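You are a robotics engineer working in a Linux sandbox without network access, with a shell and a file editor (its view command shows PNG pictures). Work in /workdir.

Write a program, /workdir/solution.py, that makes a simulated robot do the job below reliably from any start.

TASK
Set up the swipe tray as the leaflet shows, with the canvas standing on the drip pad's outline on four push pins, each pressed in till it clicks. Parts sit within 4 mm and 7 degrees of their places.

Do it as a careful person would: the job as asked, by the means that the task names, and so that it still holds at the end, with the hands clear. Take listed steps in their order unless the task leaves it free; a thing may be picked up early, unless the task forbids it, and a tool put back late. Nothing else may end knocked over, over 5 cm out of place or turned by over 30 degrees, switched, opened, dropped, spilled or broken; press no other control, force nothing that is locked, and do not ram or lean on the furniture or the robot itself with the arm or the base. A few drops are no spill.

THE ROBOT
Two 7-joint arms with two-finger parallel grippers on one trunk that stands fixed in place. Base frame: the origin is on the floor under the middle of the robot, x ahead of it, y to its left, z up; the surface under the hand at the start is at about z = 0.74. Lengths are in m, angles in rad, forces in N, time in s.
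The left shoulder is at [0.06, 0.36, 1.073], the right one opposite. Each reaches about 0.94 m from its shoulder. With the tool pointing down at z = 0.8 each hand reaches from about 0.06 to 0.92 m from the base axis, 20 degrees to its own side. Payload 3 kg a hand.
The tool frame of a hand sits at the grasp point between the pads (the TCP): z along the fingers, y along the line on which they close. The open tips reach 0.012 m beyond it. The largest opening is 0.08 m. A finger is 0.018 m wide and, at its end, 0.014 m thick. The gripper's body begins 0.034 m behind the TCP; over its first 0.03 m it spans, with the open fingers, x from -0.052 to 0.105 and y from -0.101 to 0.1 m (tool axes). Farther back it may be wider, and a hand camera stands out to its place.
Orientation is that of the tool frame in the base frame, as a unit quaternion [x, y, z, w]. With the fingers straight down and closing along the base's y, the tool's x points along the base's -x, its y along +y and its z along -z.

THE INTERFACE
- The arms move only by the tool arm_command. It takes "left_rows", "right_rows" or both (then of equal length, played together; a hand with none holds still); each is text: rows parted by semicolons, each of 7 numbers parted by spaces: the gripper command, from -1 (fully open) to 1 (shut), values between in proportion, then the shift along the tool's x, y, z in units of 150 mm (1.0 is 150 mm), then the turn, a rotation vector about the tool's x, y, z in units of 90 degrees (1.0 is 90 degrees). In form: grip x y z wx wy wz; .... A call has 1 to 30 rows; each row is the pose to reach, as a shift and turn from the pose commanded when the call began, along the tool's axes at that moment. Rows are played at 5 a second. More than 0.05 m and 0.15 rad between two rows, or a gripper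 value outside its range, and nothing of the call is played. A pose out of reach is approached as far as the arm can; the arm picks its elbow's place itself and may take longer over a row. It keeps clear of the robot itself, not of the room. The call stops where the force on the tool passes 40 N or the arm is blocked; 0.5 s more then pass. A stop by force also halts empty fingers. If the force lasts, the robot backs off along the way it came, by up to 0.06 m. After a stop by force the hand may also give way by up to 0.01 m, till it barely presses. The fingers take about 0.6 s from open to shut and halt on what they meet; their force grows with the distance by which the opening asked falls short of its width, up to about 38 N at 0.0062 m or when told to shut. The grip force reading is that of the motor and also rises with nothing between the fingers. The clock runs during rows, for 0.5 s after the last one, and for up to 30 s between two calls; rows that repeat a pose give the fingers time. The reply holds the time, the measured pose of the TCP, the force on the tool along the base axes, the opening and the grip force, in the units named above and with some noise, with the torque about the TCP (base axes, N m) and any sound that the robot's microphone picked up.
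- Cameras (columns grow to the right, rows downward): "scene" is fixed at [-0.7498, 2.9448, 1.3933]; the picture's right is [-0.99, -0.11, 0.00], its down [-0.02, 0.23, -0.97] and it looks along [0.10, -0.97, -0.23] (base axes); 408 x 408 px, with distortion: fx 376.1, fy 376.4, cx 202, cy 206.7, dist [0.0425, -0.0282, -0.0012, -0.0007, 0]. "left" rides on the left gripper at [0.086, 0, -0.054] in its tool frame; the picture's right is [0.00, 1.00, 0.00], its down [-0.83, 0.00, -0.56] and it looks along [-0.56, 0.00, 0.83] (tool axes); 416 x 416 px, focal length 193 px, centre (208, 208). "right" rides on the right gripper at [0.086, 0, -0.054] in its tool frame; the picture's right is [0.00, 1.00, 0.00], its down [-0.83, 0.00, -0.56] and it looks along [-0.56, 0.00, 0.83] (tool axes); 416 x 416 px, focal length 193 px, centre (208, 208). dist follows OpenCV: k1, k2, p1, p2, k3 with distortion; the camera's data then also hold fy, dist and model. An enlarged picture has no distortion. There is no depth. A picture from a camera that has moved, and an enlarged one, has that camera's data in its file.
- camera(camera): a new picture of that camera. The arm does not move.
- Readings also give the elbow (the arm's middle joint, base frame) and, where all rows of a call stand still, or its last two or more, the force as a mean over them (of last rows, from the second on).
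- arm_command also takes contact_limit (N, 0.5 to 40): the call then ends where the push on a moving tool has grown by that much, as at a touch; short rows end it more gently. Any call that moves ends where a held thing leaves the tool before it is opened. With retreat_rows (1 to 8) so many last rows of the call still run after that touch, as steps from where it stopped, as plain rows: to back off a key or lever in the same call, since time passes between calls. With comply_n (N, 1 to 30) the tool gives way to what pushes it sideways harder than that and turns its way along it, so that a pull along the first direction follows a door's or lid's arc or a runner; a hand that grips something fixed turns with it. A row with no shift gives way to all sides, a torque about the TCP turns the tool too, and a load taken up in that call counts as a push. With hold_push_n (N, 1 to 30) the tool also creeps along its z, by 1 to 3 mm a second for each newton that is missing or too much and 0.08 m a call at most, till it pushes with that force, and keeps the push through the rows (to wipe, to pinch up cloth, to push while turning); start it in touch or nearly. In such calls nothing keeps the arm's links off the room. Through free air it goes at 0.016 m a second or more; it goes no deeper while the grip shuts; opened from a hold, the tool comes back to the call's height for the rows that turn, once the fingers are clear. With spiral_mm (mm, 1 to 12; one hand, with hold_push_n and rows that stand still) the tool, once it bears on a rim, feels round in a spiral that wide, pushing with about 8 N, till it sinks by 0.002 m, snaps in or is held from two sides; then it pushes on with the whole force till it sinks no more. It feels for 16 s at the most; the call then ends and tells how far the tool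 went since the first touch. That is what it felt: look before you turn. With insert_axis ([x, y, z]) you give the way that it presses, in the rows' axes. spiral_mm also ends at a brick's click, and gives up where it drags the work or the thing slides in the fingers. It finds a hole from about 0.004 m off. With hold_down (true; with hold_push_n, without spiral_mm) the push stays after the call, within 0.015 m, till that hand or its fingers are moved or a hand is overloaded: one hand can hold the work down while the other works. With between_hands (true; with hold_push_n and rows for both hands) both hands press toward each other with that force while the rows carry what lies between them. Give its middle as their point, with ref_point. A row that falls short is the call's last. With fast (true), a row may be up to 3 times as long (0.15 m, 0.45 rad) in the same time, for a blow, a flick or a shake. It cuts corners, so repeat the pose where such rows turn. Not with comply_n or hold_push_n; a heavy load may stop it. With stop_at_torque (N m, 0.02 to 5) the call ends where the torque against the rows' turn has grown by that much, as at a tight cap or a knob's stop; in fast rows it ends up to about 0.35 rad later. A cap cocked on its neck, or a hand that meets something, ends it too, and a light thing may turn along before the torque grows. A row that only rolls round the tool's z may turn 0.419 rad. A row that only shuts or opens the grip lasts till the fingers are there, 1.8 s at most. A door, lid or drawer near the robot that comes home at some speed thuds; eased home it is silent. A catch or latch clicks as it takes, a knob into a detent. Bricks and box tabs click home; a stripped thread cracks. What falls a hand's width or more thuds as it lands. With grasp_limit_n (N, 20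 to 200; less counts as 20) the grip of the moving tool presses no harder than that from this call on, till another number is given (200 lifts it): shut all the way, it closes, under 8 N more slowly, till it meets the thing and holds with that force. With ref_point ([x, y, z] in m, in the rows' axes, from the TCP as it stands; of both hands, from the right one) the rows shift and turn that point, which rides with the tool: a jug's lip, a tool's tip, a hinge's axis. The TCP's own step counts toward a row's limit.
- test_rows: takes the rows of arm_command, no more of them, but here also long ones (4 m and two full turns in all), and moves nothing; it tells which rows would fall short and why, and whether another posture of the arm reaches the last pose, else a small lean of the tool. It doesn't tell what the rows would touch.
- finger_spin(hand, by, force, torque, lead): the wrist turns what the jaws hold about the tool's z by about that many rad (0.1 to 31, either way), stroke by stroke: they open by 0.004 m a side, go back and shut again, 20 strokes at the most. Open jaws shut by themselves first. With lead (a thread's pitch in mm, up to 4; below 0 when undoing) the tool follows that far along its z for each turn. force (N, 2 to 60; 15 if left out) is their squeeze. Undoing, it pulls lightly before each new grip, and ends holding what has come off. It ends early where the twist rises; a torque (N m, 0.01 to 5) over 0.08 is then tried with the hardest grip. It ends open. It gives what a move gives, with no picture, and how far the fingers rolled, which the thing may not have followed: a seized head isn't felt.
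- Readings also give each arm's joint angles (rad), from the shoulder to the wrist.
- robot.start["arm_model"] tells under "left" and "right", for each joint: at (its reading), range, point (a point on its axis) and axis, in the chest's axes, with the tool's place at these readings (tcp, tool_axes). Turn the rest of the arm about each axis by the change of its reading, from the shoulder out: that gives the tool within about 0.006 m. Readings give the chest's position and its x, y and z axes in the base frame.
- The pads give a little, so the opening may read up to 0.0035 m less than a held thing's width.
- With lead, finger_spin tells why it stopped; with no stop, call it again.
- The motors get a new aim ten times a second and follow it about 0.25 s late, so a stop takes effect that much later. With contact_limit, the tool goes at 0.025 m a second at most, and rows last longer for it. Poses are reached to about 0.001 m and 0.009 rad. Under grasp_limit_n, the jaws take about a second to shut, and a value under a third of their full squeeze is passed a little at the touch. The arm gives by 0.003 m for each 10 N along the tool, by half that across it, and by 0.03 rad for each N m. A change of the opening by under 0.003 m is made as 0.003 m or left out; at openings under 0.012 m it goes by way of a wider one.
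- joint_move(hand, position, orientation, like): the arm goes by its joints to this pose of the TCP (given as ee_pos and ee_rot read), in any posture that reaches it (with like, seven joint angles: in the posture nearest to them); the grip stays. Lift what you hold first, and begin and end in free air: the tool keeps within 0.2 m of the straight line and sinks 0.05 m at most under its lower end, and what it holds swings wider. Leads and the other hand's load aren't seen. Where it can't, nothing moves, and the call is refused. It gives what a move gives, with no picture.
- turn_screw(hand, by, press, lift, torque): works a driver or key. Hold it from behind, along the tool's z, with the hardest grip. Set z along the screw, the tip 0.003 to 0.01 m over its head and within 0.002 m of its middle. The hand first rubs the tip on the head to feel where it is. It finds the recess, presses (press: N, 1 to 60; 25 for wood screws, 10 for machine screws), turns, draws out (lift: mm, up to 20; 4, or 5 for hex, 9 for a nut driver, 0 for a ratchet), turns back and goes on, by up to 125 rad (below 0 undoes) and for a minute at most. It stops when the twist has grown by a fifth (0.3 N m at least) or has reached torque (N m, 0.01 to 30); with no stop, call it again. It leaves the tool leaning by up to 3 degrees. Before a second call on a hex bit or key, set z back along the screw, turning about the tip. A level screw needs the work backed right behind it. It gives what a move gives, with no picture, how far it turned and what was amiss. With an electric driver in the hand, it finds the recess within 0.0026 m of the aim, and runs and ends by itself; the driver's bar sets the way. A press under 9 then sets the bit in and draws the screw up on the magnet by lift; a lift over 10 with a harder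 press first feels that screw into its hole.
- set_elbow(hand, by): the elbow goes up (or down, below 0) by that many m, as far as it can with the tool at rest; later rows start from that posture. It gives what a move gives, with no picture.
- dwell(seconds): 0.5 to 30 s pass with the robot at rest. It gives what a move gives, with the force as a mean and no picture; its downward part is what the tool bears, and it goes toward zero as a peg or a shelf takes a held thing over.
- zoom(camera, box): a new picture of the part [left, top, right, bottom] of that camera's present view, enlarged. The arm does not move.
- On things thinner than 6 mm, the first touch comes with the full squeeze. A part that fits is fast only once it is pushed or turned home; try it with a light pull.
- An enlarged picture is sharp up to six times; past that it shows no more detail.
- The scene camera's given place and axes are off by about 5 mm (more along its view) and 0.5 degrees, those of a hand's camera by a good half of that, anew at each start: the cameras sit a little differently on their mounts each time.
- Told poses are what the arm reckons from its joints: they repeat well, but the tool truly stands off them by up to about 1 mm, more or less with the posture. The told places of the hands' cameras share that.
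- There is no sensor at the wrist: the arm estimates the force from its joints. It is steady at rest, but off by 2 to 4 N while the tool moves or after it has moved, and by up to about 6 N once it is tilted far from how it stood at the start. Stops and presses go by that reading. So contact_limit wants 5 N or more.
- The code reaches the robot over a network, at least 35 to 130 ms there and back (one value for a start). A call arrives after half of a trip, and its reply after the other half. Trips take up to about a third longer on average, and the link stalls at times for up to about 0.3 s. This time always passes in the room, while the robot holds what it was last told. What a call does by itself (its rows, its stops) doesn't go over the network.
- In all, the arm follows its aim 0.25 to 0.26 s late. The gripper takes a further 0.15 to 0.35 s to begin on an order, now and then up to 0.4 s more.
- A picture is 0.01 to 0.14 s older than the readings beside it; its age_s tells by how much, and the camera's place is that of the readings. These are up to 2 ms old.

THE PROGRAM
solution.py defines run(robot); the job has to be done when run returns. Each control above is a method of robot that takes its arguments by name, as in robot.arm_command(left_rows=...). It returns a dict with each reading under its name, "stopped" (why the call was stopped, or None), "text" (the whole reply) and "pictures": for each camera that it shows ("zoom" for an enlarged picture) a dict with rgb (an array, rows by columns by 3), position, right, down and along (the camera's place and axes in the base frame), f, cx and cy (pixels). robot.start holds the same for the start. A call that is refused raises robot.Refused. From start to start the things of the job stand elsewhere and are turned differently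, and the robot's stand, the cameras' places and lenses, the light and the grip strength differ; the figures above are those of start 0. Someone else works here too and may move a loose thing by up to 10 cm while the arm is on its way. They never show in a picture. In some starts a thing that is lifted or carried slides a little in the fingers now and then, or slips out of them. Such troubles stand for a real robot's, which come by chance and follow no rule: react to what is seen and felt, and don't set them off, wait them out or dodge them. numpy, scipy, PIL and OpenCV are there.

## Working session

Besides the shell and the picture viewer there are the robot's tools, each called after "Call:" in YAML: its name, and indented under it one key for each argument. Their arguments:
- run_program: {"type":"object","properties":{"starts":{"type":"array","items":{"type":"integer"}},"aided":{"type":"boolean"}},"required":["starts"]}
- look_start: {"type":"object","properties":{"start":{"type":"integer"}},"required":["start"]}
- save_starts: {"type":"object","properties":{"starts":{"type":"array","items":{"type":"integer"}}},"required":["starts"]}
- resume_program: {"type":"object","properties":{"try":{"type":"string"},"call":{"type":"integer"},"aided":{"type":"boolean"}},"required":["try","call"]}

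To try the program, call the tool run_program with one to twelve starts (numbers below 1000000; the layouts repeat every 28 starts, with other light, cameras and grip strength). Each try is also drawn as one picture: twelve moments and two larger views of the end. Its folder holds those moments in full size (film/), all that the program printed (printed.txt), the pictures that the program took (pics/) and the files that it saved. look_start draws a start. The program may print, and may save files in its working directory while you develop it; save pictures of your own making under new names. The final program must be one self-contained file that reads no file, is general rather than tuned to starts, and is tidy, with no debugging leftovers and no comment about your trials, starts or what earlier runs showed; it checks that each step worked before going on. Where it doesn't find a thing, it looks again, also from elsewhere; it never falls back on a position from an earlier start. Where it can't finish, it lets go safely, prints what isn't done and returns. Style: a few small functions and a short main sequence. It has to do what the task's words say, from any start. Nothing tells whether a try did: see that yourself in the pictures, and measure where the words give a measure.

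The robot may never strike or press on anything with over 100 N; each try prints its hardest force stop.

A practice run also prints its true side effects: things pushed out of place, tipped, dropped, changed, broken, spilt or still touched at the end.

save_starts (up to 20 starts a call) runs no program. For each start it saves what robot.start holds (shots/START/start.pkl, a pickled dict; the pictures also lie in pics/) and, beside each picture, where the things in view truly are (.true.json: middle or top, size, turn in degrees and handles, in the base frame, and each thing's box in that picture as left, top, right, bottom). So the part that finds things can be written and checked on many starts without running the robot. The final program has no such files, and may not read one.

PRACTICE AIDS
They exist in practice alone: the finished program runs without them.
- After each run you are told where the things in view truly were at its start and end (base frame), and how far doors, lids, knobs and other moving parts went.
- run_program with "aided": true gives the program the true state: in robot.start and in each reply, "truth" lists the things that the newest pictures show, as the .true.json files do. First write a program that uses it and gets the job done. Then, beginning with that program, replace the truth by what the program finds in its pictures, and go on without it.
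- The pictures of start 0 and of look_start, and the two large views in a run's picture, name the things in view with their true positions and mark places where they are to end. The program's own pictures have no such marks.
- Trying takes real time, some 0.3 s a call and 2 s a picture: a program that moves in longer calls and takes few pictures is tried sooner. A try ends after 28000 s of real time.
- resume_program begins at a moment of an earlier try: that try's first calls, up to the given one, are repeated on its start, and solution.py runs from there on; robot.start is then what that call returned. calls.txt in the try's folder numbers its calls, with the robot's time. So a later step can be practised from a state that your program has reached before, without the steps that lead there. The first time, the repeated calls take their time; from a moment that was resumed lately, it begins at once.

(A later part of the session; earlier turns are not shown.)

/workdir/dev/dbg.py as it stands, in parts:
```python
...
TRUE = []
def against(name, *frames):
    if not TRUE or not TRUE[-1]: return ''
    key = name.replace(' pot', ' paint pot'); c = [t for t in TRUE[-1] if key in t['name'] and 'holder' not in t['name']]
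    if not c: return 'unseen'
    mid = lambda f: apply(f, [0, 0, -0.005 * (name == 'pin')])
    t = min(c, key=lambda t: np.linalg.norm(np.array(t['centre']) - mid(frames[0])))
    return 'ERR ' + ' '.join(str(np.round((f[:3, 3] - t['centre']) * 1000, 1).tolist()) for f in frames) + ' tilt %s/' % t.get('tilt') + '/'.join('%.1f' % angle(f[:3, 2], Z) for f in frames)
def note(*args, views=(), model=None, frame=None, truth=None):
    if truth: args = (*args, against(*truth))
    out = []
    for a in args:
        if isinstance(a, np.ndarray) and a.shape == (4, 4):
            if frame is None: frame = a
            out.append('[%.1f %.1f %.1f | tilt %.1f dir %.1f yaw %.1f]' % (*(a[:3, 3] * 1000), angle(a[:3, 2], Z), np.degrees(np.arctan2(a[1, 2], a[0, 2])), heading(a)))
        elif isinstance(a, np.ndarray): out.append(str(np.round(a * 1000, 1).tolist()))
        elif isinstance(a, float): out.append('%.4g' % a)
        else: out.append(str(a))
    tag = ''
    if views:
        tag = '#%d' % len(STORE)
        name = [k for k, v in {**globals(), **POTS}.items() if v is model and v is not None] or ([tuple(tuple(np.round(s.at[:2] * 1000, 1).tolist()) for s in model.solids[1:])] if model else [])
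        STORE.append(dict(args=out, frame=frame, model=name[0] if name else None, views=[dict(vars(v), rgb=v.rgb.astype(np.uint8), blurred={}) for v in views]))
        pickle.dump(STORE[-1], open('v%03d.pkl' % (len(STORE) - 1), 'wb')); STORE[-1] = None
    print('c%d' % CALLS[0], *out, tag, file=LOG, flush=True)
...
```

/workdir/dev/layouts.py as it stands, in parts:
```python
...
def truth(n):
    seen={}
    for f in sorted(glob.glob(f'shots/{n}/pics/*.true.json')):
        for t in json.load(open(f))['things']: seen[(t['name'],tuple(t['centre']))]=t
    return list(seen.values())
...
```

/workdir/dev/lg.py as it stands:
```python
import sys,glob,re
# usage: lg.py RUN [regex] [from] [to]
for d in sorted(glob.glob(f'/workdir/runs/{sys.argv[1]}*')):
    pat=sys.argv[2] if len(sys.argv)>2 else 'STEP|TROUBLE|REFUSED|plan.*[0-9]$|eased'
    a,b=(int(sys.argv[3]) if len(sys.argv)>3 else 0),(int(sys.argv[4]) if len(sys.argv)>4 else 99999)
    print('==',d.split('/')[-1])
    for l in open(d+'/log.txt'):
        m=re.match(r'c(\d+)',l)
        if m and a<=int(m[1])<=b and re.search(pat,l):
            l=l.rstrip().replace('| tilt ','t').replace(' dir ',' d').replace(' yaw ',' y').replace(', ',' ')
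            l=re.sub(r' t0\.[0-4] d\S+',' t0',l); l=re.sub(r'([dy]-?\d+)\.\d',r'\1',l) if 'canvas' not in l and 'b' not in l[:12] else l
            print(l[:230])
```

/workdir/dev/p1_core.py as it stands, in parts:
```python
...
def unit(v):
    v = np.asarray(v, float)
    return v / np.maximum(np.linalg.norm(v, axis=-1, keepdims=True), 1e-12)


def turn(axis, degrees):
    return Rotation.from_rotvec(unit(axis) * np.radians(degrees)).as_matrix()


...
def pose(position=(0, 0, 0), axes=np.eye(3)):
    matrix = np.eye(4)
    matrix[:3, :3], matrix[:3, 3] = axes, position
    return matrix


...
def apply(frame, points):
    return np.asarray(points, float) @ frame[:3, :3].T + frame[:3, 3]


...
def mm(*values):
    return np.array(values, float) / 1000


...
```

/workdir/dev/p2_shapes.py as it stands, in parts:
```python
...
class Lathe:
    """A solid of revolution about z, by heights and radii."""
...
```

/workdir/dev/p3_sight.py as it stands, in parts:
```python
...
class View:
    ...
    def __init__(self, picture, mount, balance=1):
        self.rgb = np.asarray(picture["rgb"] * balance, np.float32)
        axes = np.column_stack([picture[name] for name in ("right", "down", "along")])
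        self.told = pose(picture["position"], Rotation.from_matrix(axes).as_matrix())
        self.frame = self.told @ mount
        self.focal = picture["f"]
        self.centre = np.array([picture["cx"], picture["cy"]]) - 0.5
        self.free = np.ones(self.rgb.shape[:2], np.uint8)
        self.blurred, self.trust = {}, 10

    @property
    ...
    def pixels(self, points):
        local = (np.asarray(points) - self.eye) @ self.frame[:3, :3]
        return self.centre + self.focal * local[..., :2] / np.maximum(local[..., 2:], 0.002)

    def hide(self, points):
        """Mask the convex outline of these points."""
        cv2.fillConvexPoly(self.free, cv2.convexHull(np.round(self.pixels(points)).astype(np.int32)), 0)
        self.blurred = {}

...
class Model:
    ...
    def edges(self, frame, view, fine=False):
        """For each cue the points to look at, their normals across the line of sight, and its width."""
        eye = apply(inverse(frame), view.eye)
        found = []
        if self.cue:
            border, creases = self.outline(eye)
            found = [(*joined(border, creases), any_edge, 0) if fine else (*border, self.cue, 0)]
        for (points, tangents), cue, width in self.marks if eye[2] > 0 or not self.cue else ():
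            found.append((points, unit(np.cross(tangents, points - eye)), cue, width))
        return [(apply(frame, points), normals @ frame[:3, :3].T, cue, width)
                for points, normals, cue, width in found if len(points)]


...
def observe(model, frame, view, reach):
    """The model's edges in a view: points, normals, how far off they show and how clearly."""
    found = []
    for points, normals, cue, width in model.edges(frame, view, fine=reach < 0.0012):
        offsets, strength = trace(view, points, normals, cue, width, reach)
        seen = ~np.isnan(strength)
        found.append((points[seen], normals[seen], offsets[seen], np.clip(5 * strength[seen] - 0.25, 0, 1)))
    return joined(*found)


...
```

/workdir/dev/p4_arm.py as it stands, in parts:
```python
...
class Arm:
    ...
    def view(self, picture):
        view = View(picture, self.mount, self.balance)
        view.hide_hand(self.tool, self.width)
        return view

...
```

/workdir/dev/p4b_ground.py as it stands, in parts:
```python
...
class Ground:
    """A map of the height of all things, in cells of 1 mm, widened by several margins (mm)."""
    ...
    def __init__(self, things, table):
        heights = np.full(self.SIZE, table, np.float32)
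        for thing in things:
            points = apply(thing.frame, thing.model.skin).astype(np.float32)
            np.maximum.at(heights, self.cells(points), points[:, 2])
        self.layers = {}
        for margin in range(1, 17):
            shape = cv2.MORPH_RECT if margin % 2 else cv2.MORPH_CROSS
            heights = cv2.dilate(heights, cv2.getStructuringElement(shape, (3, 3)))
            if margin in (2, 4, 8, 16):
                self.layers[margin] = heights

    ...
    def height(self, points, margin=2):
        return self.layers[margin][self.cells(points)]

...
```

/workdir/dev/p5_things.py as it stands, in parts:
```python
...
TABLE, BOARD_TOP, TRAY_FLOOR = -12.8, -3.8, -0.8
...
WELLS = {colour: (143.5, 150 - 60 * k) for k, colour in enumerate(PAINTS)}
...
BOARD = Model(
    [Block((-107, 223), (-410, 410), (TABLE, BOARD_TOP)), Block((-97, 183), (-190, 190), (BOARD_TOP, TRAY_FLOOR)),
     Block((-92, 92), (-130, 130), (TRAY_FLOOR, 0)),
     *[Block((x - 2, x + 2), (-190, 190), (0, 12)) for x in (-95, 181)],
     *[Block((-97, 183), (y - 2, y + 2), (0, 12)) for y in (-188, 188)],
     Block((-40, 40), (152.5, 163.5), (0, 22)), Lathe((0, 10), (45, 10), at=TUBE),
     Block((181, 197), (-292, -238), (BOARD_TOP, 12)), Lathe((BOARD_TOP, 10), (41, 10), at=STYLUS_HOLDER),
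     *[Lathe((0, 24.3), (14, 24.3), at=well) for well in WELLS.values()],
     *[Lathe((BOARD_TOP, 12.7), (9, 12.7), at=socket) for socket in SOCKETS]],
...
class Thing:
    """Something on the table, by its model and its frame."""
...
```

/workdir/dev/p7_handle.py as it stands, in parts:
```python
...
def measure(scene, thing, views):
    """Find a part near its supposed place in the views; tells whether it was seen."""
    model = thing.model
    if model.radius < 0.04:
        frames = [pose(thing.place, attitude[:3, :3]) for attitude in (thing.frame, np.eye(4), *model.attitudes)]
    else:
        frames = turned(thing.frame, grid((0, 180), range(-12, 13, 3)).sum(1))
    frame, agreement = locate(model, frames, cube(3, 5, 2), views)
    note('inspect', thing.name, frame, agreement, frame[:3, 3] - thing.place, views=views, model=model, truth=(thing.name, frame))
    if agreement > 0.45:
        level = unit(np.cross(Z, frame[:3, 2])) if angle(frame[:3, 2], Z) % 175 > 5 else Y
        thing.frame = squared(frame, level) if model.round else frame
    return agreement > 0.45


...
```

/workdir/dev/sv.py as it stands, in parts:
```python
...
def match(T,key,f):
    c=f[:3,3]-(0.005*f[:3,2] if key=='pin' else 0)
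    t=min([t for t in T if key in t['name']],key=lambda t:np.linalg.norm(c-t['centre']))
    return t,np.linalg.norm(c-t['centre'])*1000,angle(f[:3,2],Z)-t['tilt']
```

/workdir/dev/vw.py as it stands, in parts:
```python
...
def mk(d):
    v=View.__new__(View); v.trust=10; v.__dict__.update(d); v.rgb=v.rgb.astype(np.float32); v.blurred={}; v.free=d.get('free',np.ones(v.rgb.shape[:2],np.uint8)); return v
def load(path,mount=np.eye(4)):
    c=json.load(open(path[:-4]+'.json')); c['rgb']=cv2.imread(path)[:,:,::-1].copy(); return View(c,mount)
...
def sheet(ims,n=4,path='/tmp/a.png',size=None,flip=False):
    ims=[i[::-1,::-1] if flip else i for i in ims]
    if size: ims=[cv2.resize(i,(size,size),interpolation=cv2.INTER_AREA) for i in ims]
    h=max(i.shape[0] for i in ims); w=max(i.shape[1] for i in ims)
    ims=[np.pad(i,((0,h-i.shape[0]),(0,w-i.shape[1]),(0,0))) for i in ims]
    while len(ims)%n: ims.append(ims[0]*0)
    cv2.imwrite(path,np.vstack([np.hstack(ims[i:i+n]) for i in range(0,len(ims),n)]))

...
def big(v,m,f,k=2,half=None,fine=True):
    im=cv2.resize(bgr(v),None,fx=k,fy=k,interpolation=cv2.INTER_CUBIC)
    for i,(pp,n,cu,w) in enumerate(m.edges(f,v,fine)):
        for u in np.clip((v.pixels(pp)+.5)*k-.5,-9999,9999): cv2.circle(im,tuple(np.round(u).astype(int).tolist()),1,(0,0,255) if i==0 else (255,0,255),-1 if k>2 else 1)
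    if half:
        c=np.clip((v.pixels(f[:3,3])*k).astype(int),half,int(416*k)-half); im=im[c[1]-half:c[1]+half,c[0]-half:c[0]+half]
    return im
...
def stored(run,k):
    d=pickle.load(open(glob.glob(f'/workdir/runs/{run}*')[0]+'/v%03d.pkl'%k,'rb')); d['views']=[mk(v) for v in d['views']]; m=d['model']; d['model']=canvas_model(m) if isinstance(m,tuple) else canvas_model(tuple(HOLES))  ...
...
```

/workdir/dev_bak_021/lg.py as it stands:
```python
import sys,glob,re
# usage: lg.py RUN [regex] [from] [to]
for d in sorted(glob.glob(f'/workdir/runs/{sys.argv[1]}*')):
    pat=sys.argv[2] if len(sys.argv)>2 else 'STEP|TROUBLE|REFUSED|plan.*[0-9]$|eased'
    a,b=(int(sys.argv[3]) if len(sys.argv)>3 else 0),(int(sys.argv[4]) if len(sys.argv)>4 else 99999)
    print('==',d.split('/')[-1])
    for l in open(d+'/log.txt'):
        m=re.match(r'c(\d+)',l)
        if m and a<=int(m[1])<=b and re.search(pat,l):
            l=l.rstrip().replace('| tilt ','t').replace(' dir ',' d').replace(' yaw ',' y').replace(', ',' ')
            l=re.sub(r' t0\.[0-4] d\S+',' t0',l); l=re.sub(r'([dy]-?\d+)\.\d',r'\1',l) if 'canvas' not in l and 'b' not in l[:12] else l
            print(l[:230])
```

View /workdir/runs/022_start5/film.png

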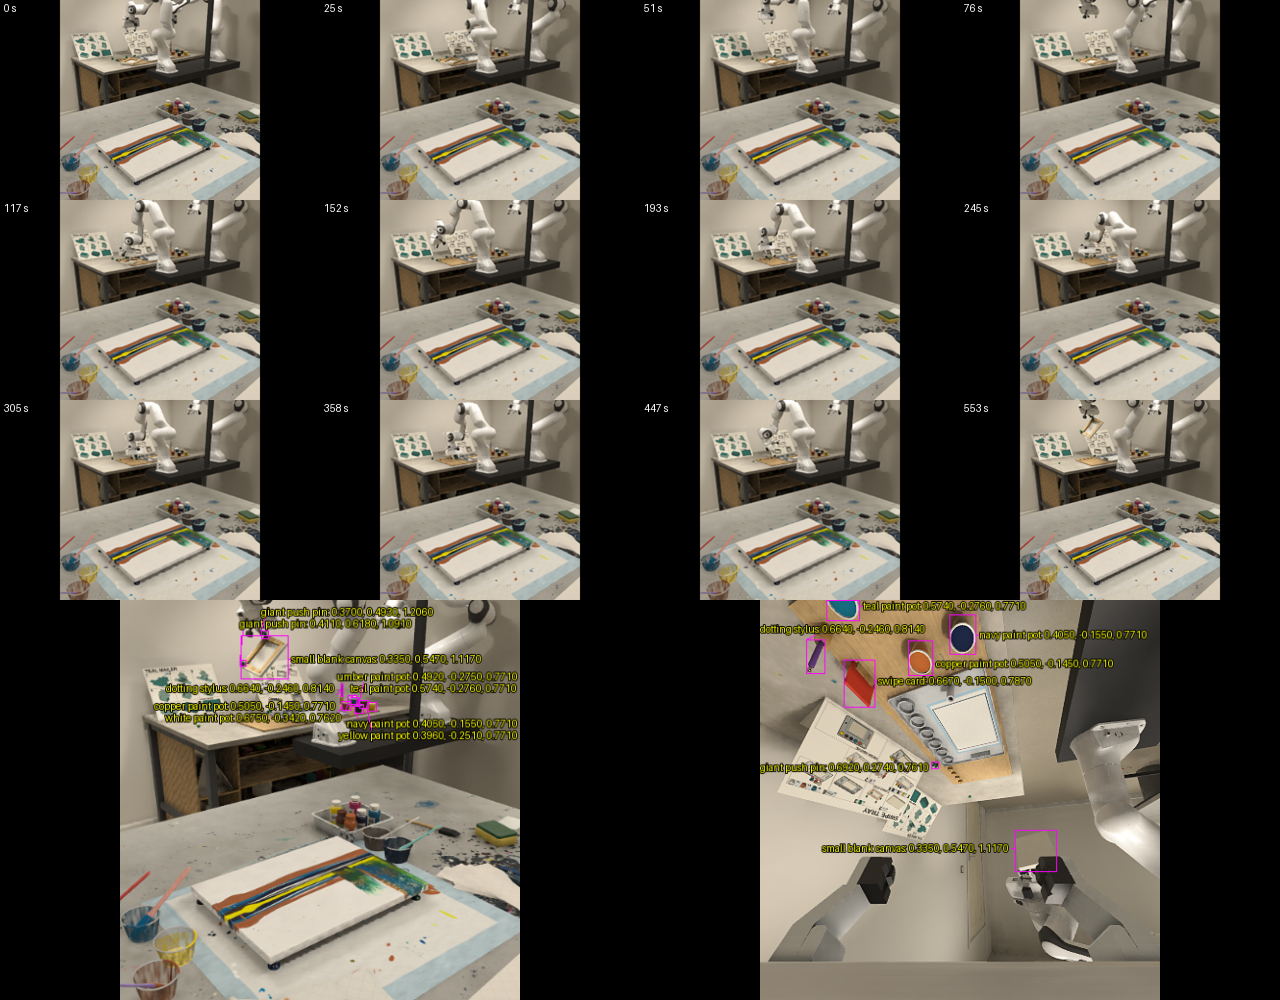

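```bash
cd /workdir; python3 - <<'E'
from dev.vw import *
ims=[]
P=np.array([0.668,0.736,0.736])
for f in sorted(glob.glob('runs/022_start5/pics/*.png')):
    if 'scene' in f: continue
    v=load(f); u=v.pixels(P); n=int(os.path.basename(f)[:3])
    if (u>8).all() and (u<408).all() and (P-v.eye)@v.frame[:3,2]>0.05 and (n>282 or n<45):
        im=cv2.resize(bgr(v),None,fx=2,fy=2); cv2.circle(im,tuple((u*2).astype(int).tolist()),22,(0,0,255),1); c=np.clip((u*2).astype(int),200,632); im=im[c[1]-200:c[1]+200,c[0]-200:c[0]+200][::-1,::-1].copy(); cv2.putText(im,str(n),(5,20),0,0.7,(0,255,255),2); ims.append(im)
print(len(ims)); sheet((ims[:2]+ims[-4:]),3)
E
```

```text
11
```

View /tmp/a.png

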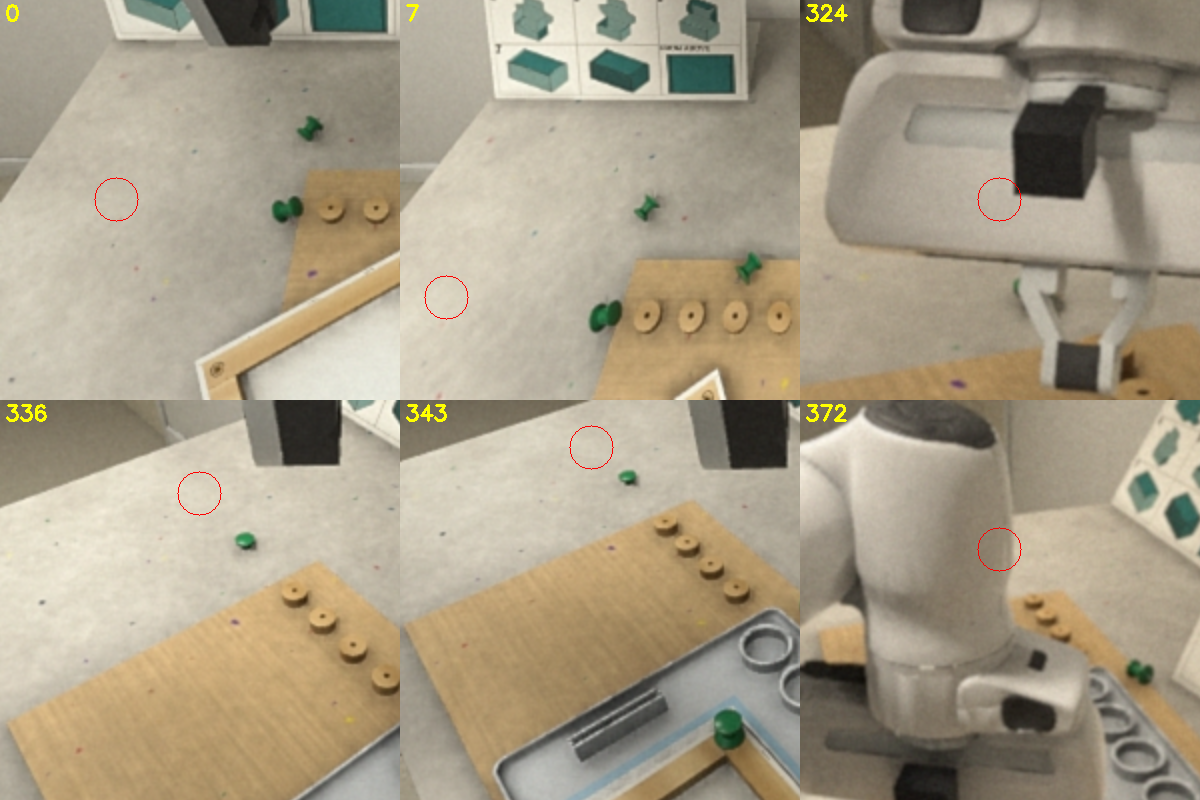

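```bash
cd /workdir; python3 dev/lg.py 022_start3 '^(?!.*(push|plan|found [^p]|board|over|down))' 286 420 | cut -c1-200;  python3 dev/lg.py 022_start2 '^(?!.*(push|found [^c]|found co|found card|board|over|down))' 44 112 | cut -c1-160
```

```text
== 022_start3
c287 inspect pin [649.5 117.5 751.7 t94.1 d-107 y49] 0.6695 [1.7 0.5 -0.7] ERR [-1.5 -5.5 -0.3] tilt 94/94.1 #50
c291 confirm [649.5 117.3 751.7 t94.1 d-107 y72] 0.7119 [0.1 -0.2 -0.0] #51
c293 gripped left pin [650.0 120.8 758.4 t164.5 d-3 y-3] [-2.1 3.3 6.4 t89.8 d104 y-164] 0.03364 0.0318 4
c300 in hand pin [-0.7 3.6 6.0 t91.2 d103 y-170] 0.5827 0.5827 [1.5 0.3 -0.3] 1.805 0.0318 ERR [5.6 -1.6 -0.1] [4.9 -2.9 -0.5] tilt 93/92.4/93.9 #53
c309 inspect pin [471.8 200.9 764.7 t39.8 d48 y36] 0.06484 [-16.1 -8.6 3.4] ERR [-15.2 2.9 -126.3] tilt 89/39.8 #54
c309 TROUBLE the pin is not where it was inspect:1201 < install:1436 < pin_canvas:1512 < persist:1784
c318 survey 300 [377.6 -35.2 753.5 t0 y-0] #56
c324 survey 0 [377.6 -35.2 753.5 t0 y-0] #57
c331 survey -300 [377.6 -35.2 753.5 t0 y-0] #58
c338 survey 300 [377.6 -35.2 753.5 t0 y-0] #59
c338 found pin
c338 STEP pin_canvas 1 87.74
c342 inspect canvas [377.3 -35.6 760.1 t0.5 d35.4 y-89.3] 0.621 [-0.0 -0.0 -1.2] ERR [0.3 -0.6 -0.9] tilt 0/0.5 #60
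c350 survey 300 [377.6 -35.2 753.5 t0 y-0] #62
c350 found pin [438.9 48.6 770.2 t41.0 d100 y100] 0.7143
c356 survey 0 [377.6 -35.2 753.5 t0 y-0] #63
c356 STEP pin_canvas 2 105.7
c360 inspect canvas [378.1 -35.4 760.7 t0.9 d-163.3 y-89.2] 0.6606 [1.7 -0.0 -1.3] ERR [1.1 -0.4 -0.3] tilt 0/0.9 #64
c360 inspect pin [437.6 51.8 782.4 t0 y3] 0.7872 [-1.3 3.2 12.2] ERR [0.6 -0.2 4.4] tilt 0/0.4 #65
c364 inspect pin [437.3 52.1 782.8 t0 y7] 0.7322 [-0.3 0.3 0.4] ERR [0.3 0.1 4.8] tilt 0/0.1 #66
c368 confirm [436.8 52.3 782.8 t0 y1] 0.7507 [-0.5 0.2 -0.0] #67
c369     arm_command ['stopped in row 2 (left hand): the force on the tool changed by as much']
c369 TROUBLE the left hand was held up reach:681 < pick:1331 < advance:1428 < install:1439 < pin_canvas:1512 < persist:1784
c379 survey 150 [377.6 -35.2 753.5 t0 y-0] #69
c379 found pin [438.6 53.4 765.0 t180.0 d0 y180] 0.7631 [442.2 -126.6 770.2 t41.0 d100 y100] 0.7353
c385 survey 0 [377.6 -35.2 753.5 t0 y-0] #70
c392 survey -300 [377.6 -35.2 753.5 t0 y-0] #71
c392 STEP pin_canvas 3 139
c397 inspect canvas [377.2 -35.5 760.4 t0.5 d16.6 y-89.3] 0.6079 [0.9 -0.1 -1.6] ERR [0.2 -0.5 -0.6] tilt 0/0.5 #72
c397 inspect pin [438.0 52.5 781.5 t3.2 d52 y-7] 0.8466 [-0.6 -0.9 16.5] ERR [1.0 -0.5 4.5] tilt 3/3.2 #73
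c401 inspect pin [438.2 52.7 782.1 t3.0 d54 y-0] 0.7412 [0.2 0.2 0.6] ERR [1.2 -0.3 5.1] tilt 3/3.0 #74
c405 confirm [438.3 53.1 782.1 t3.0 d52 y-1] 0.7303 [0.1 0.5 -0.0] #75
c407 gripped left pin [437.9 53.5 792.2 t177.6 d75 y60] [-1.0 0.8 10.1 t174.7 d-3 y60] 0.02208 0.0224 4
c414 in hand pin [2.0 2.7 12.4 t161.9 d-128 y84] 0.4197 0.5993 [3.0 2.0 2.3] 21.64 0.0204 ERR [-0.6 0.1 4.8] [-3.2 -2.6 6.9] tilt 21/21.0/0.7 #77
c415     joint_move ['heard: thud']
== 022_start2
c44 inspect canvas [430.4 257.2 757.7 t0 y-2.6] 0.7236 [4.7 3.2 -0.4] ERR [0.4 0.2 0.7] tilt 0/0.1 #9
c44 inspect pin [581.0 322.3 750.1 t91.8 d42 y-139] 0.7141 [7.1 -0.2 -11.2] ERR [13.0 6.3 -10.9] tilt 94/91.8 #10
c44 plan canvas 0 left 2.461
c48 confirm [430.6 256.8 757.7 t0 y-2] 0.7533 [0.2 -0.4 -0.0] #11
c50 gripped left canvas [520.0 273.2 766.0 t179.9 d43.7 y87.4] [-20.1 -88.8 8.2 t179.9 d-2.3 y90.1] 0.026 0.0248 4
c53     joint_move ['heard: thud' 'stopped (left hand): the held thing left the tool; the commanded pose ']
c58 TROUBLE the canvas has slipped out weigh_up:1222 < deliver:1356 < lay_off:1409 < advance:1429 < install:1439 < lay_canvas:1451 < pin_canvas:1506 < persist:1
c68 survey 0 [427.2 -35.2 753.4 t0 y0] #14
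c68 found canvas [426.0 19.3 761.9 t0 y70.0] 0.4224 [360.6 -144.1 761.9 t0 y-110.0] 0.2594
c68 STEP pin_canvas 1 34.07
c72 inspect canvas [430.5 13.7 774.2 t5.8 d-68.8 y65.7] 0.6785 [4.5 -5.6 12.3] ERR [0.5 -0.3 0.2] tilt 6/5.8 #15
c72 plan canvas 0 left inf
c72 plan canvas 0 right inf
c72 TROUBLE the canvas cannot be gripped where it lies advance:1427 < install:1439 < lay_canvas:1451 < pin_canvas:1506 < persist:1784
c80 survey 0 [427.2 -35.2 753.4 t0 y0] #17
c80 found canvas [426.0 19.3 761.9 t0 y70.0] 0.4234 [360.6 -144.1 761.9 t0 y-110.0] 0.2604
c80 STEP pin_canvas 2 43.11
c84 inspect canvas [430.3 13.7 774.2 t5.9 d-68.2 y65.7] 0.6741 [4.4 -5.6 12.4] ERR [0.3 -0.3 0.2] tilt 6/5.9 #18
c84 plan canvas 0 left inf
c84 plan canvas 0 right inf
c84 TROUBLE the canvas cannot be gripped where it lies advance:1427 < install:1439 < lay_canvas:1451 < pin_canvas:1506 < persist:1784
c92 survey 300 [427.2 -35.2 753.4 t0 y0] #20
c98 survey 0 [427.2 -35.2 753.4 t0 y0] #21
c98 found canvas [426.0 19.3 761.9 t0 y70.0] 0.4266 [545.8 -296.6 758.1 t0 y180.0] 0.2658
c105 survey -300 [427.2 -35.2 753.4 t0 y0] #22
c105 STEP pin_canvas 3 63.33
c110 inspect canvas [430.6 13.8 774.4 t6.0 d-68.5 y-114.3] 0.7339 [4.6 -5.5 12.5] ERR [0.6 -0.2 0.4] tilt 6/6.0 #23
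c110 plan canvas 0 left inf
c110 plan canvas 0 right inf
c110 TROUBLE the canvas cannot be gripped where it lies advance:1427 < install:1439 < lay_canvas:1451 < pin_canvas:1506 < persist:1784
```

```bash
cd /workdir; python3 dev/lg.py 022_start0 'inspect|confirm|found card|down|TROU|over' 583 730 | cut -c1-200; python3 dev/lg.py 022_start1 'navy|TROU|survey' 36 730 | cut -c1-200
```

```text
== 022_start0
c584 down [0.0 0.0 0.0] [-0.8 -0.3 1.1] [0.7 1.4 0.1]
c590 inspect yellow pot [620.5 -184.9 774.8 t0 y82] 0.7191 [0.6 -0.2 -0.7] ERR [0.5 0.1 -0.2] tilt 0/0.3 #109
c594 inspect card [667.7 -299.2 786.2 t3.3 d-8 y-179] 0.63 [0.5 0.2 -0.5] ERR [0.7 0.8 -0.8] tilt 4/3.3 #110
c598 confirm [667.7 -298.5 786.2 t3.3 d-9 y179] 0.5724 [0.1 0.7 -0.0] #111
c607 over [477.2 123.6 789.5 t0 y-90] [476.7 129.3 879.1 t149.7 d-89 y-90] 8
c609 down [0.0 0.0 0.0] [0.1 -0.6 0.1] [3.5 -0.3 2.0]
c616 inspect card [478.0 122.7 790.6 t6.8 d82 y-90] 0.5119 [0.6 -0.3 1.1] ERR [0.0 -2.3 -0.4] tilt 4/6.8 #114
c620 confirm [478.3 122.9 790.6 t6.8 d82 y-90] 0.3327 [0.2 0.3 0.0] #115
c620 TROUBLE something has been moved confirm:1213 < pick:1330 < advance:1428 < install:1439 < put_in:1652 < persist:1784
c648 found card [482.1 99.0 754.6 t88.0 d0 y0] 0.2896 [482.1 158.5 751.6 t88.0 d-90 y-90] 0.2855
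c653 inspect card [483.2 118.6 747.9 t89.8 d179 y-90] 0.3214 [1.1 19.6 -6.8] ERR [5.2 -6.4 -43.1] tilt 4/89.8 #121
c653 TROUBLE the card is not where it was inspect:1201 < install:1436 < put_in:1652 < persist:1784
c680 found card [477.7 149.8 767.4 t88.0 d-110 y-110] 0.2822
c685 inspect card [486.5 149.2 767.6 t85.8 d-103 y-21] 0.2146 [8.8 -0.6 0.1] ERR [8.5 24.2 -23.4] tilt 4/85.8 #127
c685 TROUBLE the card is not where it was inspect:1201 < install:1436 < put_in:1652 < persist:1784
c719 found card [486.4 158.5 751.6 t88.0 d-90 y-90] 0.2779 [482.1 99.0 754.6 t88.0 d0 y0] 0.2203
c723 inspect card [504.7 166.9 762.6 t94.8 d-90 y148] 0.3056 [18.2 8.4 11.0] ERR [26.7 41.9 -28.4] tilt 4/94.8 #134
c723 TROUBLE the card is not where it was inspect:1201 < install:1436 < put_in:1652 < persist:1784
== 022_start1
c41 survey -300 [377.8 -83.9 753.8 t0 y0] #8
c41 found navy pot [320.8 -318.8 772.5 t0 y0] 0.4012 [536.8 -423.2 771.5 t80.0 d160 y160] 0.2231
c84 TROUBLE the pin has slipped out weigh_up:1222 < deliver:1356 < lay_off:1409 < advance:1429 < install:1439 < pin_canvas:1512 < persist:1784
c95 survey 150 [377.8 -83.9 753.8 t0 y0] #20
c99 TROUBLE the canvas cannot be gripped where it lies advance:1427 < install:1439 < lay_canvas:1451 < pin_canvas:1506 < persist:1784
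c107 survey 0 [377.8 -83.9 753.8 t0 y0] #23
c568 STEP put_in navy pot 0 164.9
c573 inspect navy pot [319.9 -330.3 763.8 t84.8 d165 y163] 0.3144 [-0.9 -11.5 -8.7] ERR [-1.1 4.7 -7.2] tilt 0/84.8 #114
c573 TROUBLE the navy pot is not where it was inspect:1201 < install:1436 < put_in:1652 < persist:1784
c583 survey -300 [377.8 -83.9 753.8 t0 y0] #116
c583 found navy pot [324.4 -333.2 772.5 t0 y0] 0.4247
c583 STEP put_in navy pot 1 167.7
c587 inspect navy pot [323.6 -333.6 770.7 t4.0 d-149 y11] 0.4127 [-0.8 -0.4 -1.8] ERR [2.6 1.4 -0.3] tilt 0/4.0 #117
c587 TROUBLE the navy pot is not where it was inspect:1201 < install:1436 < put_in:1652 < persist:1784
c597 survey -300 [377.8 -83.9 753.8 t0 y0] #119
c604 survey 0 [377.8 -83.9 753.8 t0 y0] #120
c610 survey 300 [377.8 -83.9 753.8 t0 y0] #121
c617 survey -300 [377.8 -83.9 753.8 t0 y0] #122
c617 found navy pot [320.8 -308.0 771.5 t80.0 d-80 y-80] 0.3808 [342.4 -340.4 771.5 t80.0 d160 y160] 0.2927
c617 STEP put_in navy pot 2 172.6
c621 inspect navy pot [310.9 -307.9 763.8 t78.2 d-79 y-77] 0.2936 [-9.9 0.1 -7.7] ERR [-10.1 27.1 -7.2] tilt 0/78.2 #123
c621 TROUBLE the navy pot is not where it was inspect:1201 < install:1436 < put_in:1652 < persist:1784
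c631 survey -150 [377.8 -83.9 753.8 t0 y0] #125
c631 found navy pot [320.2 -356.0 771.5 t80.0 d80 y80] 0.4442 [323.8 -320.0 771.5 t80.0 d-100 y-100] 0.2621
c637 survey -300 [377.8 -83.9 753.8 t0 y0] #126
c637 STEP put_in navy pot 3 177.6
c641 inspect navy pot [322.1 -334.3 771.8 t0 y-24] 0.761 [1.9 21.7 0.3] ERR [1.1 0.7 0.8] tilt 0/0.3 #127
c641 plan navy pot 0 right 2.746
c647 gripped right navy pot [322.8 -334.2 791.4 t160.0 d179 y0] [6.1 0.1 18.6 t159.9 d179 y0] 0.04999 0.049 4
c654 in hand navy pot [7.0 -0.1 19.3 t158.5 d-176 y1] 0.5478 0.6478 [1.0 -0.2 0.7] 1.844 0.049 ERR [1.3 -0.6 -0.0] [0.8 -0.1 0.9] tilt 0/1.9/0.0 #130
c664 inspect navy pot [520.9 -110.7 783.2 t171.8 d-73 y-171] 0.3275 [-0.3 3.2 7.1] ERR [0.9 3.3 8.2] tilt 0/171.8 #131
c664 TROUBLE the navy pot is not where it was inspect:1201 < install:1436 < put_in:1652 < persist:1784
```

```bash
cd /workdir; python3 - <<'E'
from dev.vw import *
ims=[]
for run,ks in (('022_start1',(114,117,131,21)),('022_start0',(114,115)),('022_start3',(54,)),('022_start2',(15,))):
    for k in ks:
        d=stored(run,k)
        for v in d['views']:
            im=big(v,d['model'],d['frame'],2)[::-1,::-1].copy(); cv2.putText(im,'%s %d'%(run[-1],k),(8,40),0,1.3,(0,255,255),3); ims.append(im)
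sheet(ims,5,size=380)
E
python3 dev/lg.py 022_start3 '.' 293 309 | cut -c1-200
```

```text
== 022_start3
c293 gripped left pin [650.0 120.8 758.4 t164.5 d-3 y-3] [-2.1 3.3 6.4 t89.8 d104 y-164] 0.03364 0.0318 4
c298 board [378.5 -35.4 753.5 t0 y-0.2] 0.6873 0.686 [0.9 -0.2 0.0] #52
c300 in hand pin [-0.7 3.6 6.0 t91.2 d103 y-170] 0.5827 0.5827 [1.5 0.3 -0.3] 1.805 0.0318 ERR [5.6 -1.6 -0.1] [4.9 -2.9 -0.5] tilt 93/92.4/93.9 #53
c301 over [488.2 209.5 761.4 t94.0 d-30 y-131] [485.4 211.9 817.6 t175.3 d148 y73] 8
c303 down [0.0 0.0 0.0] [-0.4 -0.1 -0.2] [0.2 -0.8 -1.9]
c309 inspect pin [471.8 200.9 764.7 t39.8 d48 y36] 0.06484 [-16.1 -8.6 3.4] ERR [-15.2 2.9 -126.3] tilt 89/39.8 #54
c309 TROUBLE the pin is not where it was inspect:1201 < install:1436 < pin_canvas:1512 < persist:1784
```

View /tmp/a.png

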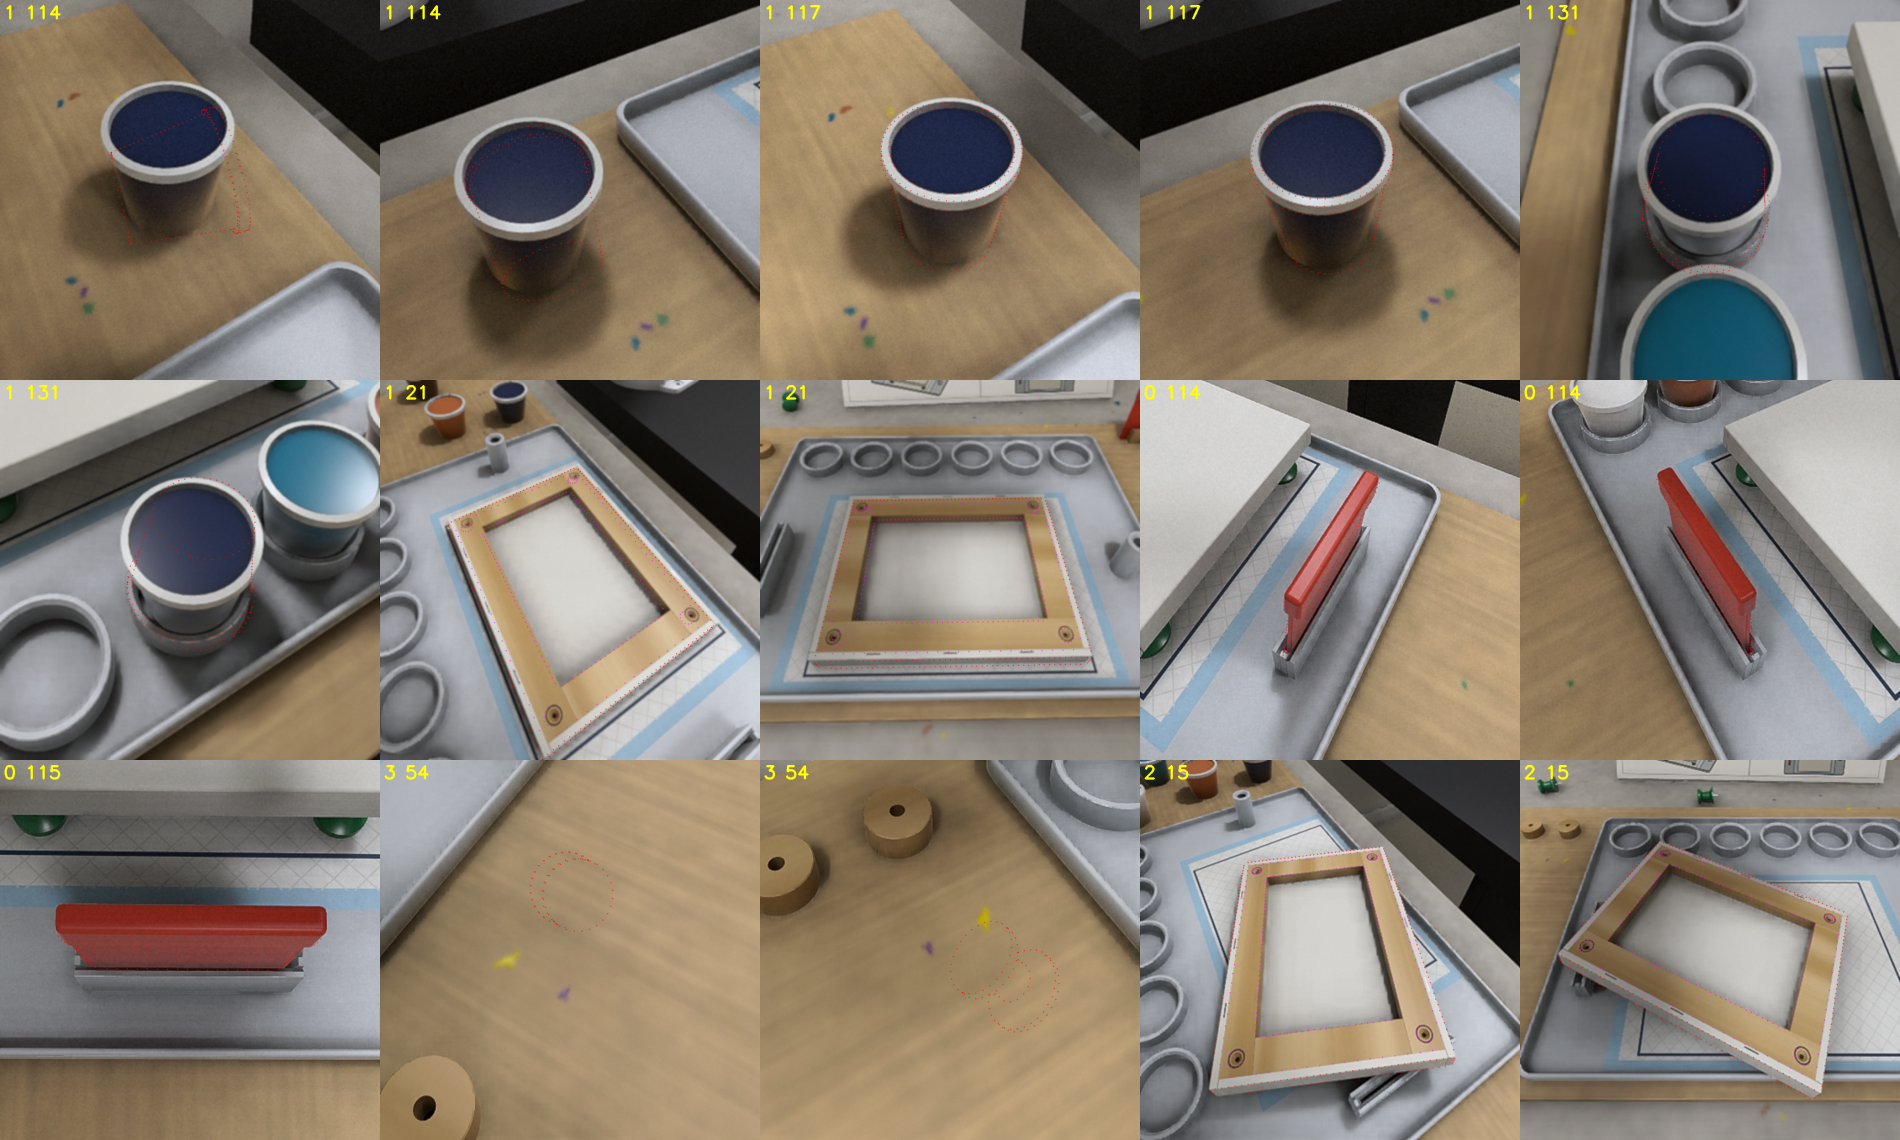

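```bash
cd /workdir; grep -h '^c283 in hand' runs/022_start0/log.txt | cut -c1-250; grep -h '^c387 in hand\|^c128 in hand\|^c293 in hand' runs/022_start1/log.txt | grep -o '#.*'; python3 - <<'E'
from dev.vw import *
import re
ims=[]
for run,cs in (('022_start5',(170,)),('022_start0',(283,)),('022_start1',(387,128,293))):
    for c in cs:
        k=[int(m[1]) for l in open(f'runs/{run}/log.txt') if (m:=re.match(r'c%d in hand.*#(\d+)'%c,l))][0]
        d=stored(run,k)
        for v in d['views']:
            im=big(v,d['model'],d['frame'],2); m=cv2.resize(v.free,None,fx=2,fy=2,interpolation=cv2.INTER_NEAREST); im[m==0]=(im[m==0]*0.7+[70,0,0]).astype(np.uint8)
            u=np.clip((v.pixels(d['frame'][:3,3])*2).astype(int),h:=(300 if v.trust>5 else 130),832-h); im=im[u[1]-h:u[1]+h,u[0]-h:u[0]+h][::-1,::-1].copy(); im=cv2.resize(im,(380,380)); cv2.putText(im,'%s %d'%(run[-1],k),(8,20),0,0.7,(0,255,255),2); ims.append(im)
sheet(ims[0::2]+ims[1::2],5)
E
```

```text
c283 in hand pin [-7.5 0.4 13.0 | tilt 60.8 dir 175.2 yaw -75.9] 0.6886 0.6886 [0.5, -0.2, -1.0] 11.57 0.0235 ERR [-1.4, -4.8, 1.4] [-1.8, -5.7, 0.9] tilt 94/83.4/94.1 #52
#28
#60
#80
```

View /tmp/a.png

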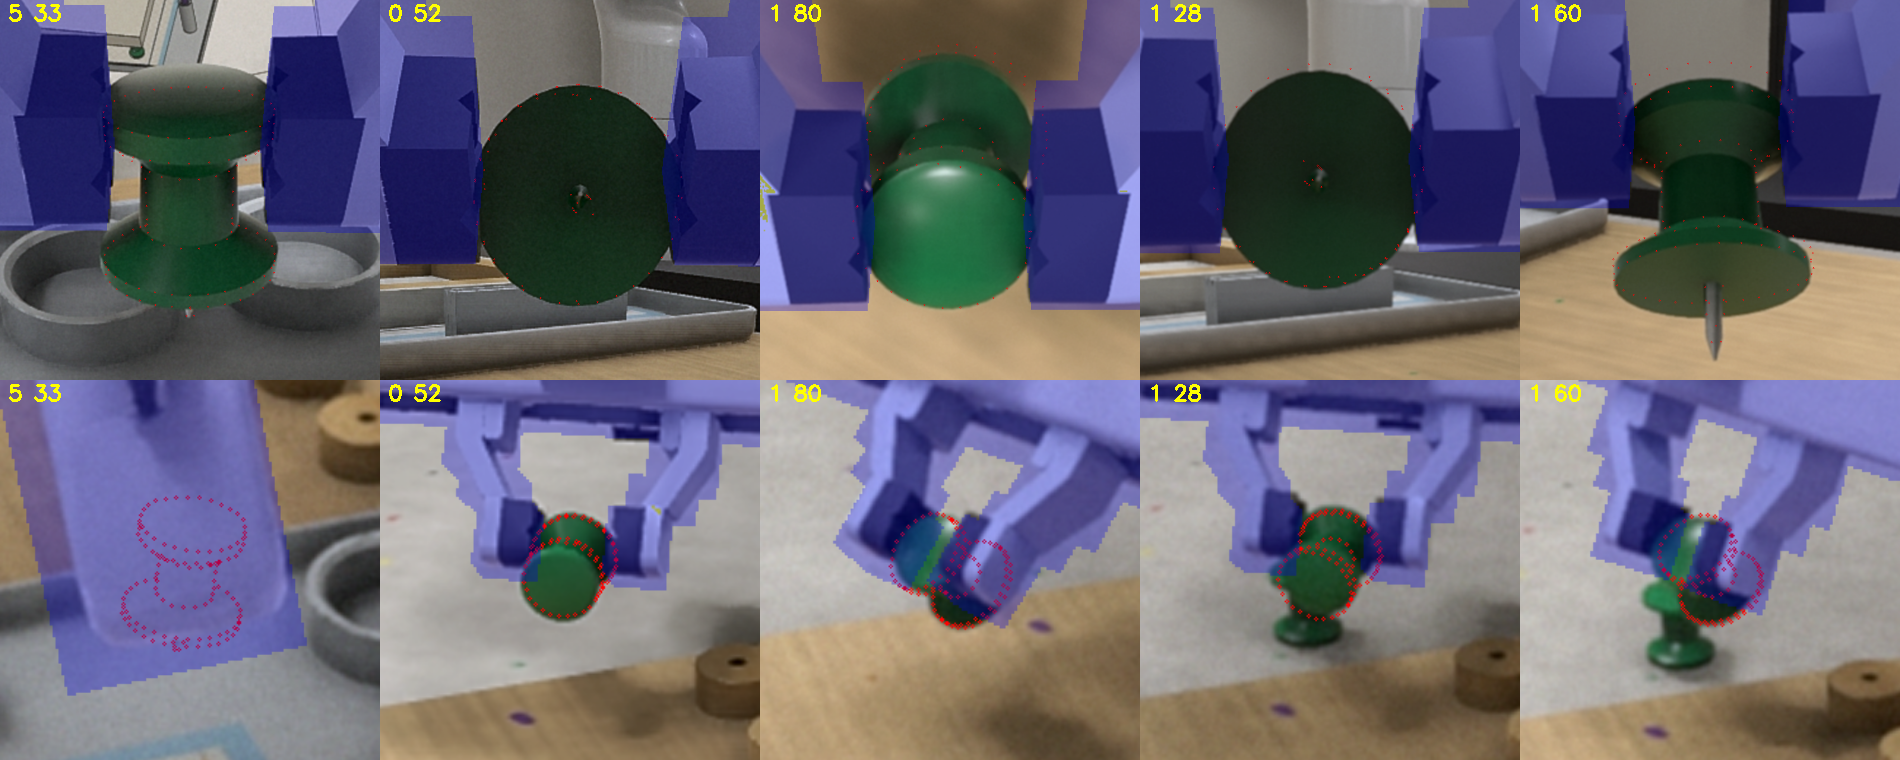

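```bash
cd /workdir; python3 - <<'E'
from dev.ed import *
# sight: occlusion by known things, more starts
rep('p3_sight.py','''        self.blurred, self.trust = {}, 10
''','''        self.blurred, self.trust, self.screen = {}, 10, None
''')
rep('p3_sight.py','''    def hide(self, points):''','''    def screened(self, points):
        """Which points lie behind the things on the view's map, if it has one."""
        if not self.screen:
            return np.zeros(len(points), bool)
        rays = points[:, None] + mm(*range(0, 60, 3))[:, None] * unit(self.eye - points)[:, None]
        return np.any(self.screen.height(rays) > np.maximum(rays[..., 2], self.screen.table + 0.014) + 0.002, 1)

    def hide(self, points):''')
rep('p3_sight.py','''        return [(apply(frame, points), normals @ frame[:3, :3].T, cue, width)
                for points, normals, cue, width in found if len(points)]''','''        return [(apply(frame, points), normals @ frame[:3, :3].T, cue, width)
                for points, normals, cue, width in found if len(points)]''')
rep('p3_sight.py','''        seen = ~np.isnan(strength)
        found.append((points[seen], normals[seen], offsets[seen], np.clip(5 * strength[seen] - 0.25, 0, 1)))''','''        screened = view.screened(points)
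        seen = ~np.isnan(strength) & (~screened | (np.arange(len(points)) % 4 == 0))
        weights = np.clip(5 * strength - 0.25, 0, 1) * ~screened
        found.append((points[seen], normals[seen], offsets[seen], weights[seen]))''')
rep('p3_sight.py','''    """The model's edges in a view: points, normals, how far off they show and how clearly."""''','''    """The model's edges in a view: points, normals, how far off they show and how clearly.

    Every fourth point behind a known thing stays in as unseen, or a model would gain by hiding."""''')
rep('p4b_ground.py','''        heights = np.full(self.SIZE, table, np.float32)
''','''        self.table, heights = table, np.full(self.SIZE, table, np.float32)
''')
rep('p5_things.py','''*[Lathe((0, 24.3), (14, 24.3), at=well) for well in WELLS.values()],''','''*[Lathe((0, 21.5), (14, 21.5), (14, 24.3), (0, 24.3), at=well) for well in WELLS.values()],''')
rep('vw.py','v.trust=10;','v.trust=10; v.screen=None;')
rep('dbg.py','blurred={}) for v','blurred={}, screen=None) for v')
rep('dbg.py','''    mid = lambda f: apply(f, [0, 0, -0.005 * (name == 'pin')])
''','''    mid = lambda f: apply(f, [0, 0, -0.005 * (name == 'pin')])
    TRUE[1:] = [frames]
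''')
rep('dbg.py','''    if not TRUE or not TRUE[-1]: return \'\'''','''    if not TRUE or not TRUE[0]: return \'\'''')
rep('dbg.py','for t in TRUE[-1] if key','for t in TRUE[0] if key')
rep('dbg.py',"np.round((f[:3, 3] - t['centre'])","np.round((mid(f) - t['centre'])")
rep('dbg.py',"STORE.append(dict(args=out,","STORE.append(dict(truth=TRUE[:1], frames=truth[1:] if truth else None, args=out,")
rep('p7_handle.py',"truth=(thing.name, frame))","truth=(thing.name, frame, thing.frame))")
E
cat > dev/ev.py <<'E'
"""evaluation cases from aided runs"""
from dev.vw import *
import re
def board_of(run):
    for l in open(f'runs/{run}/log.txt'):
        if (m:=re.match(r'c\d+ survey \S+ \[(\S+) (\S+) (\S+) .* yaw (\S+)\]',l)): return pose(mm(*map(float,m.groups()[:3])),turn(Z,float(m[4])))
def cases(pat,what,runs='022'):
    for d in sorted(glob.glob(f'runs/{runs}*')):
        run=os.path.basename(d); B=board_of(run); grip=None
        for l in open(d+'/log.txt'):
            if ' gripped ' in l: grip=l
            m=re.match(r'c(\d+) %s (%s) .*?(\[[^\]|]*\]) .*?ERR (\[.*?\]).* tilt (\d+)/.*#(\d+)'%(what,pat),l)
            if m:
                yield dict(run=run,k=int(m[6]),name=m[2],shift=mm(*eval(m[3])),err=mm(*eval(m[4])),tilt=float(m[5]),board=B,grip=grip,line=l); grip=None
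@functools.cache
def _floor(b): 
    B=np.frombuffer(b).reshape(4,4); return Ground([Thing('b',BOARD,B)],B[2,3]+TABLE/1000)
def floor_of(B): return _floor(B.tobytes())
def mid(name,f): return apply(f,[0,0,-0.005*(name=='pin')])
def true_of(c,d): return (d['frame'][:3,3] if c['run']<'023' else mid(c['name'],d['frame']))-c['err']
E
python3 - <<'E'
from dev.ev import *
ims=[]
cs=[c for c in cases(r'\w+ pot','in hand')]
for c in cs[:1]+cs[2:6]:
    d=stored(c['run'],c['k']); ims.append(big(d['views'][0],d['model'],d['frame'],2)[::-1,::-1])
cs=[c for c in cases(r'\w+ pot','inspect') if c['tilt']>45 or 'white' in c['name'] or 'umber' in c['name']]
for c in cs[:5]:
    d=stored(c['run'],c['k']); ims.append(big(d['views'][0],d['model'],d['frame'],2,half=300)[::-1,::-1])
sheet(ims,5,size=380)
E
```

```text
(no output)
```

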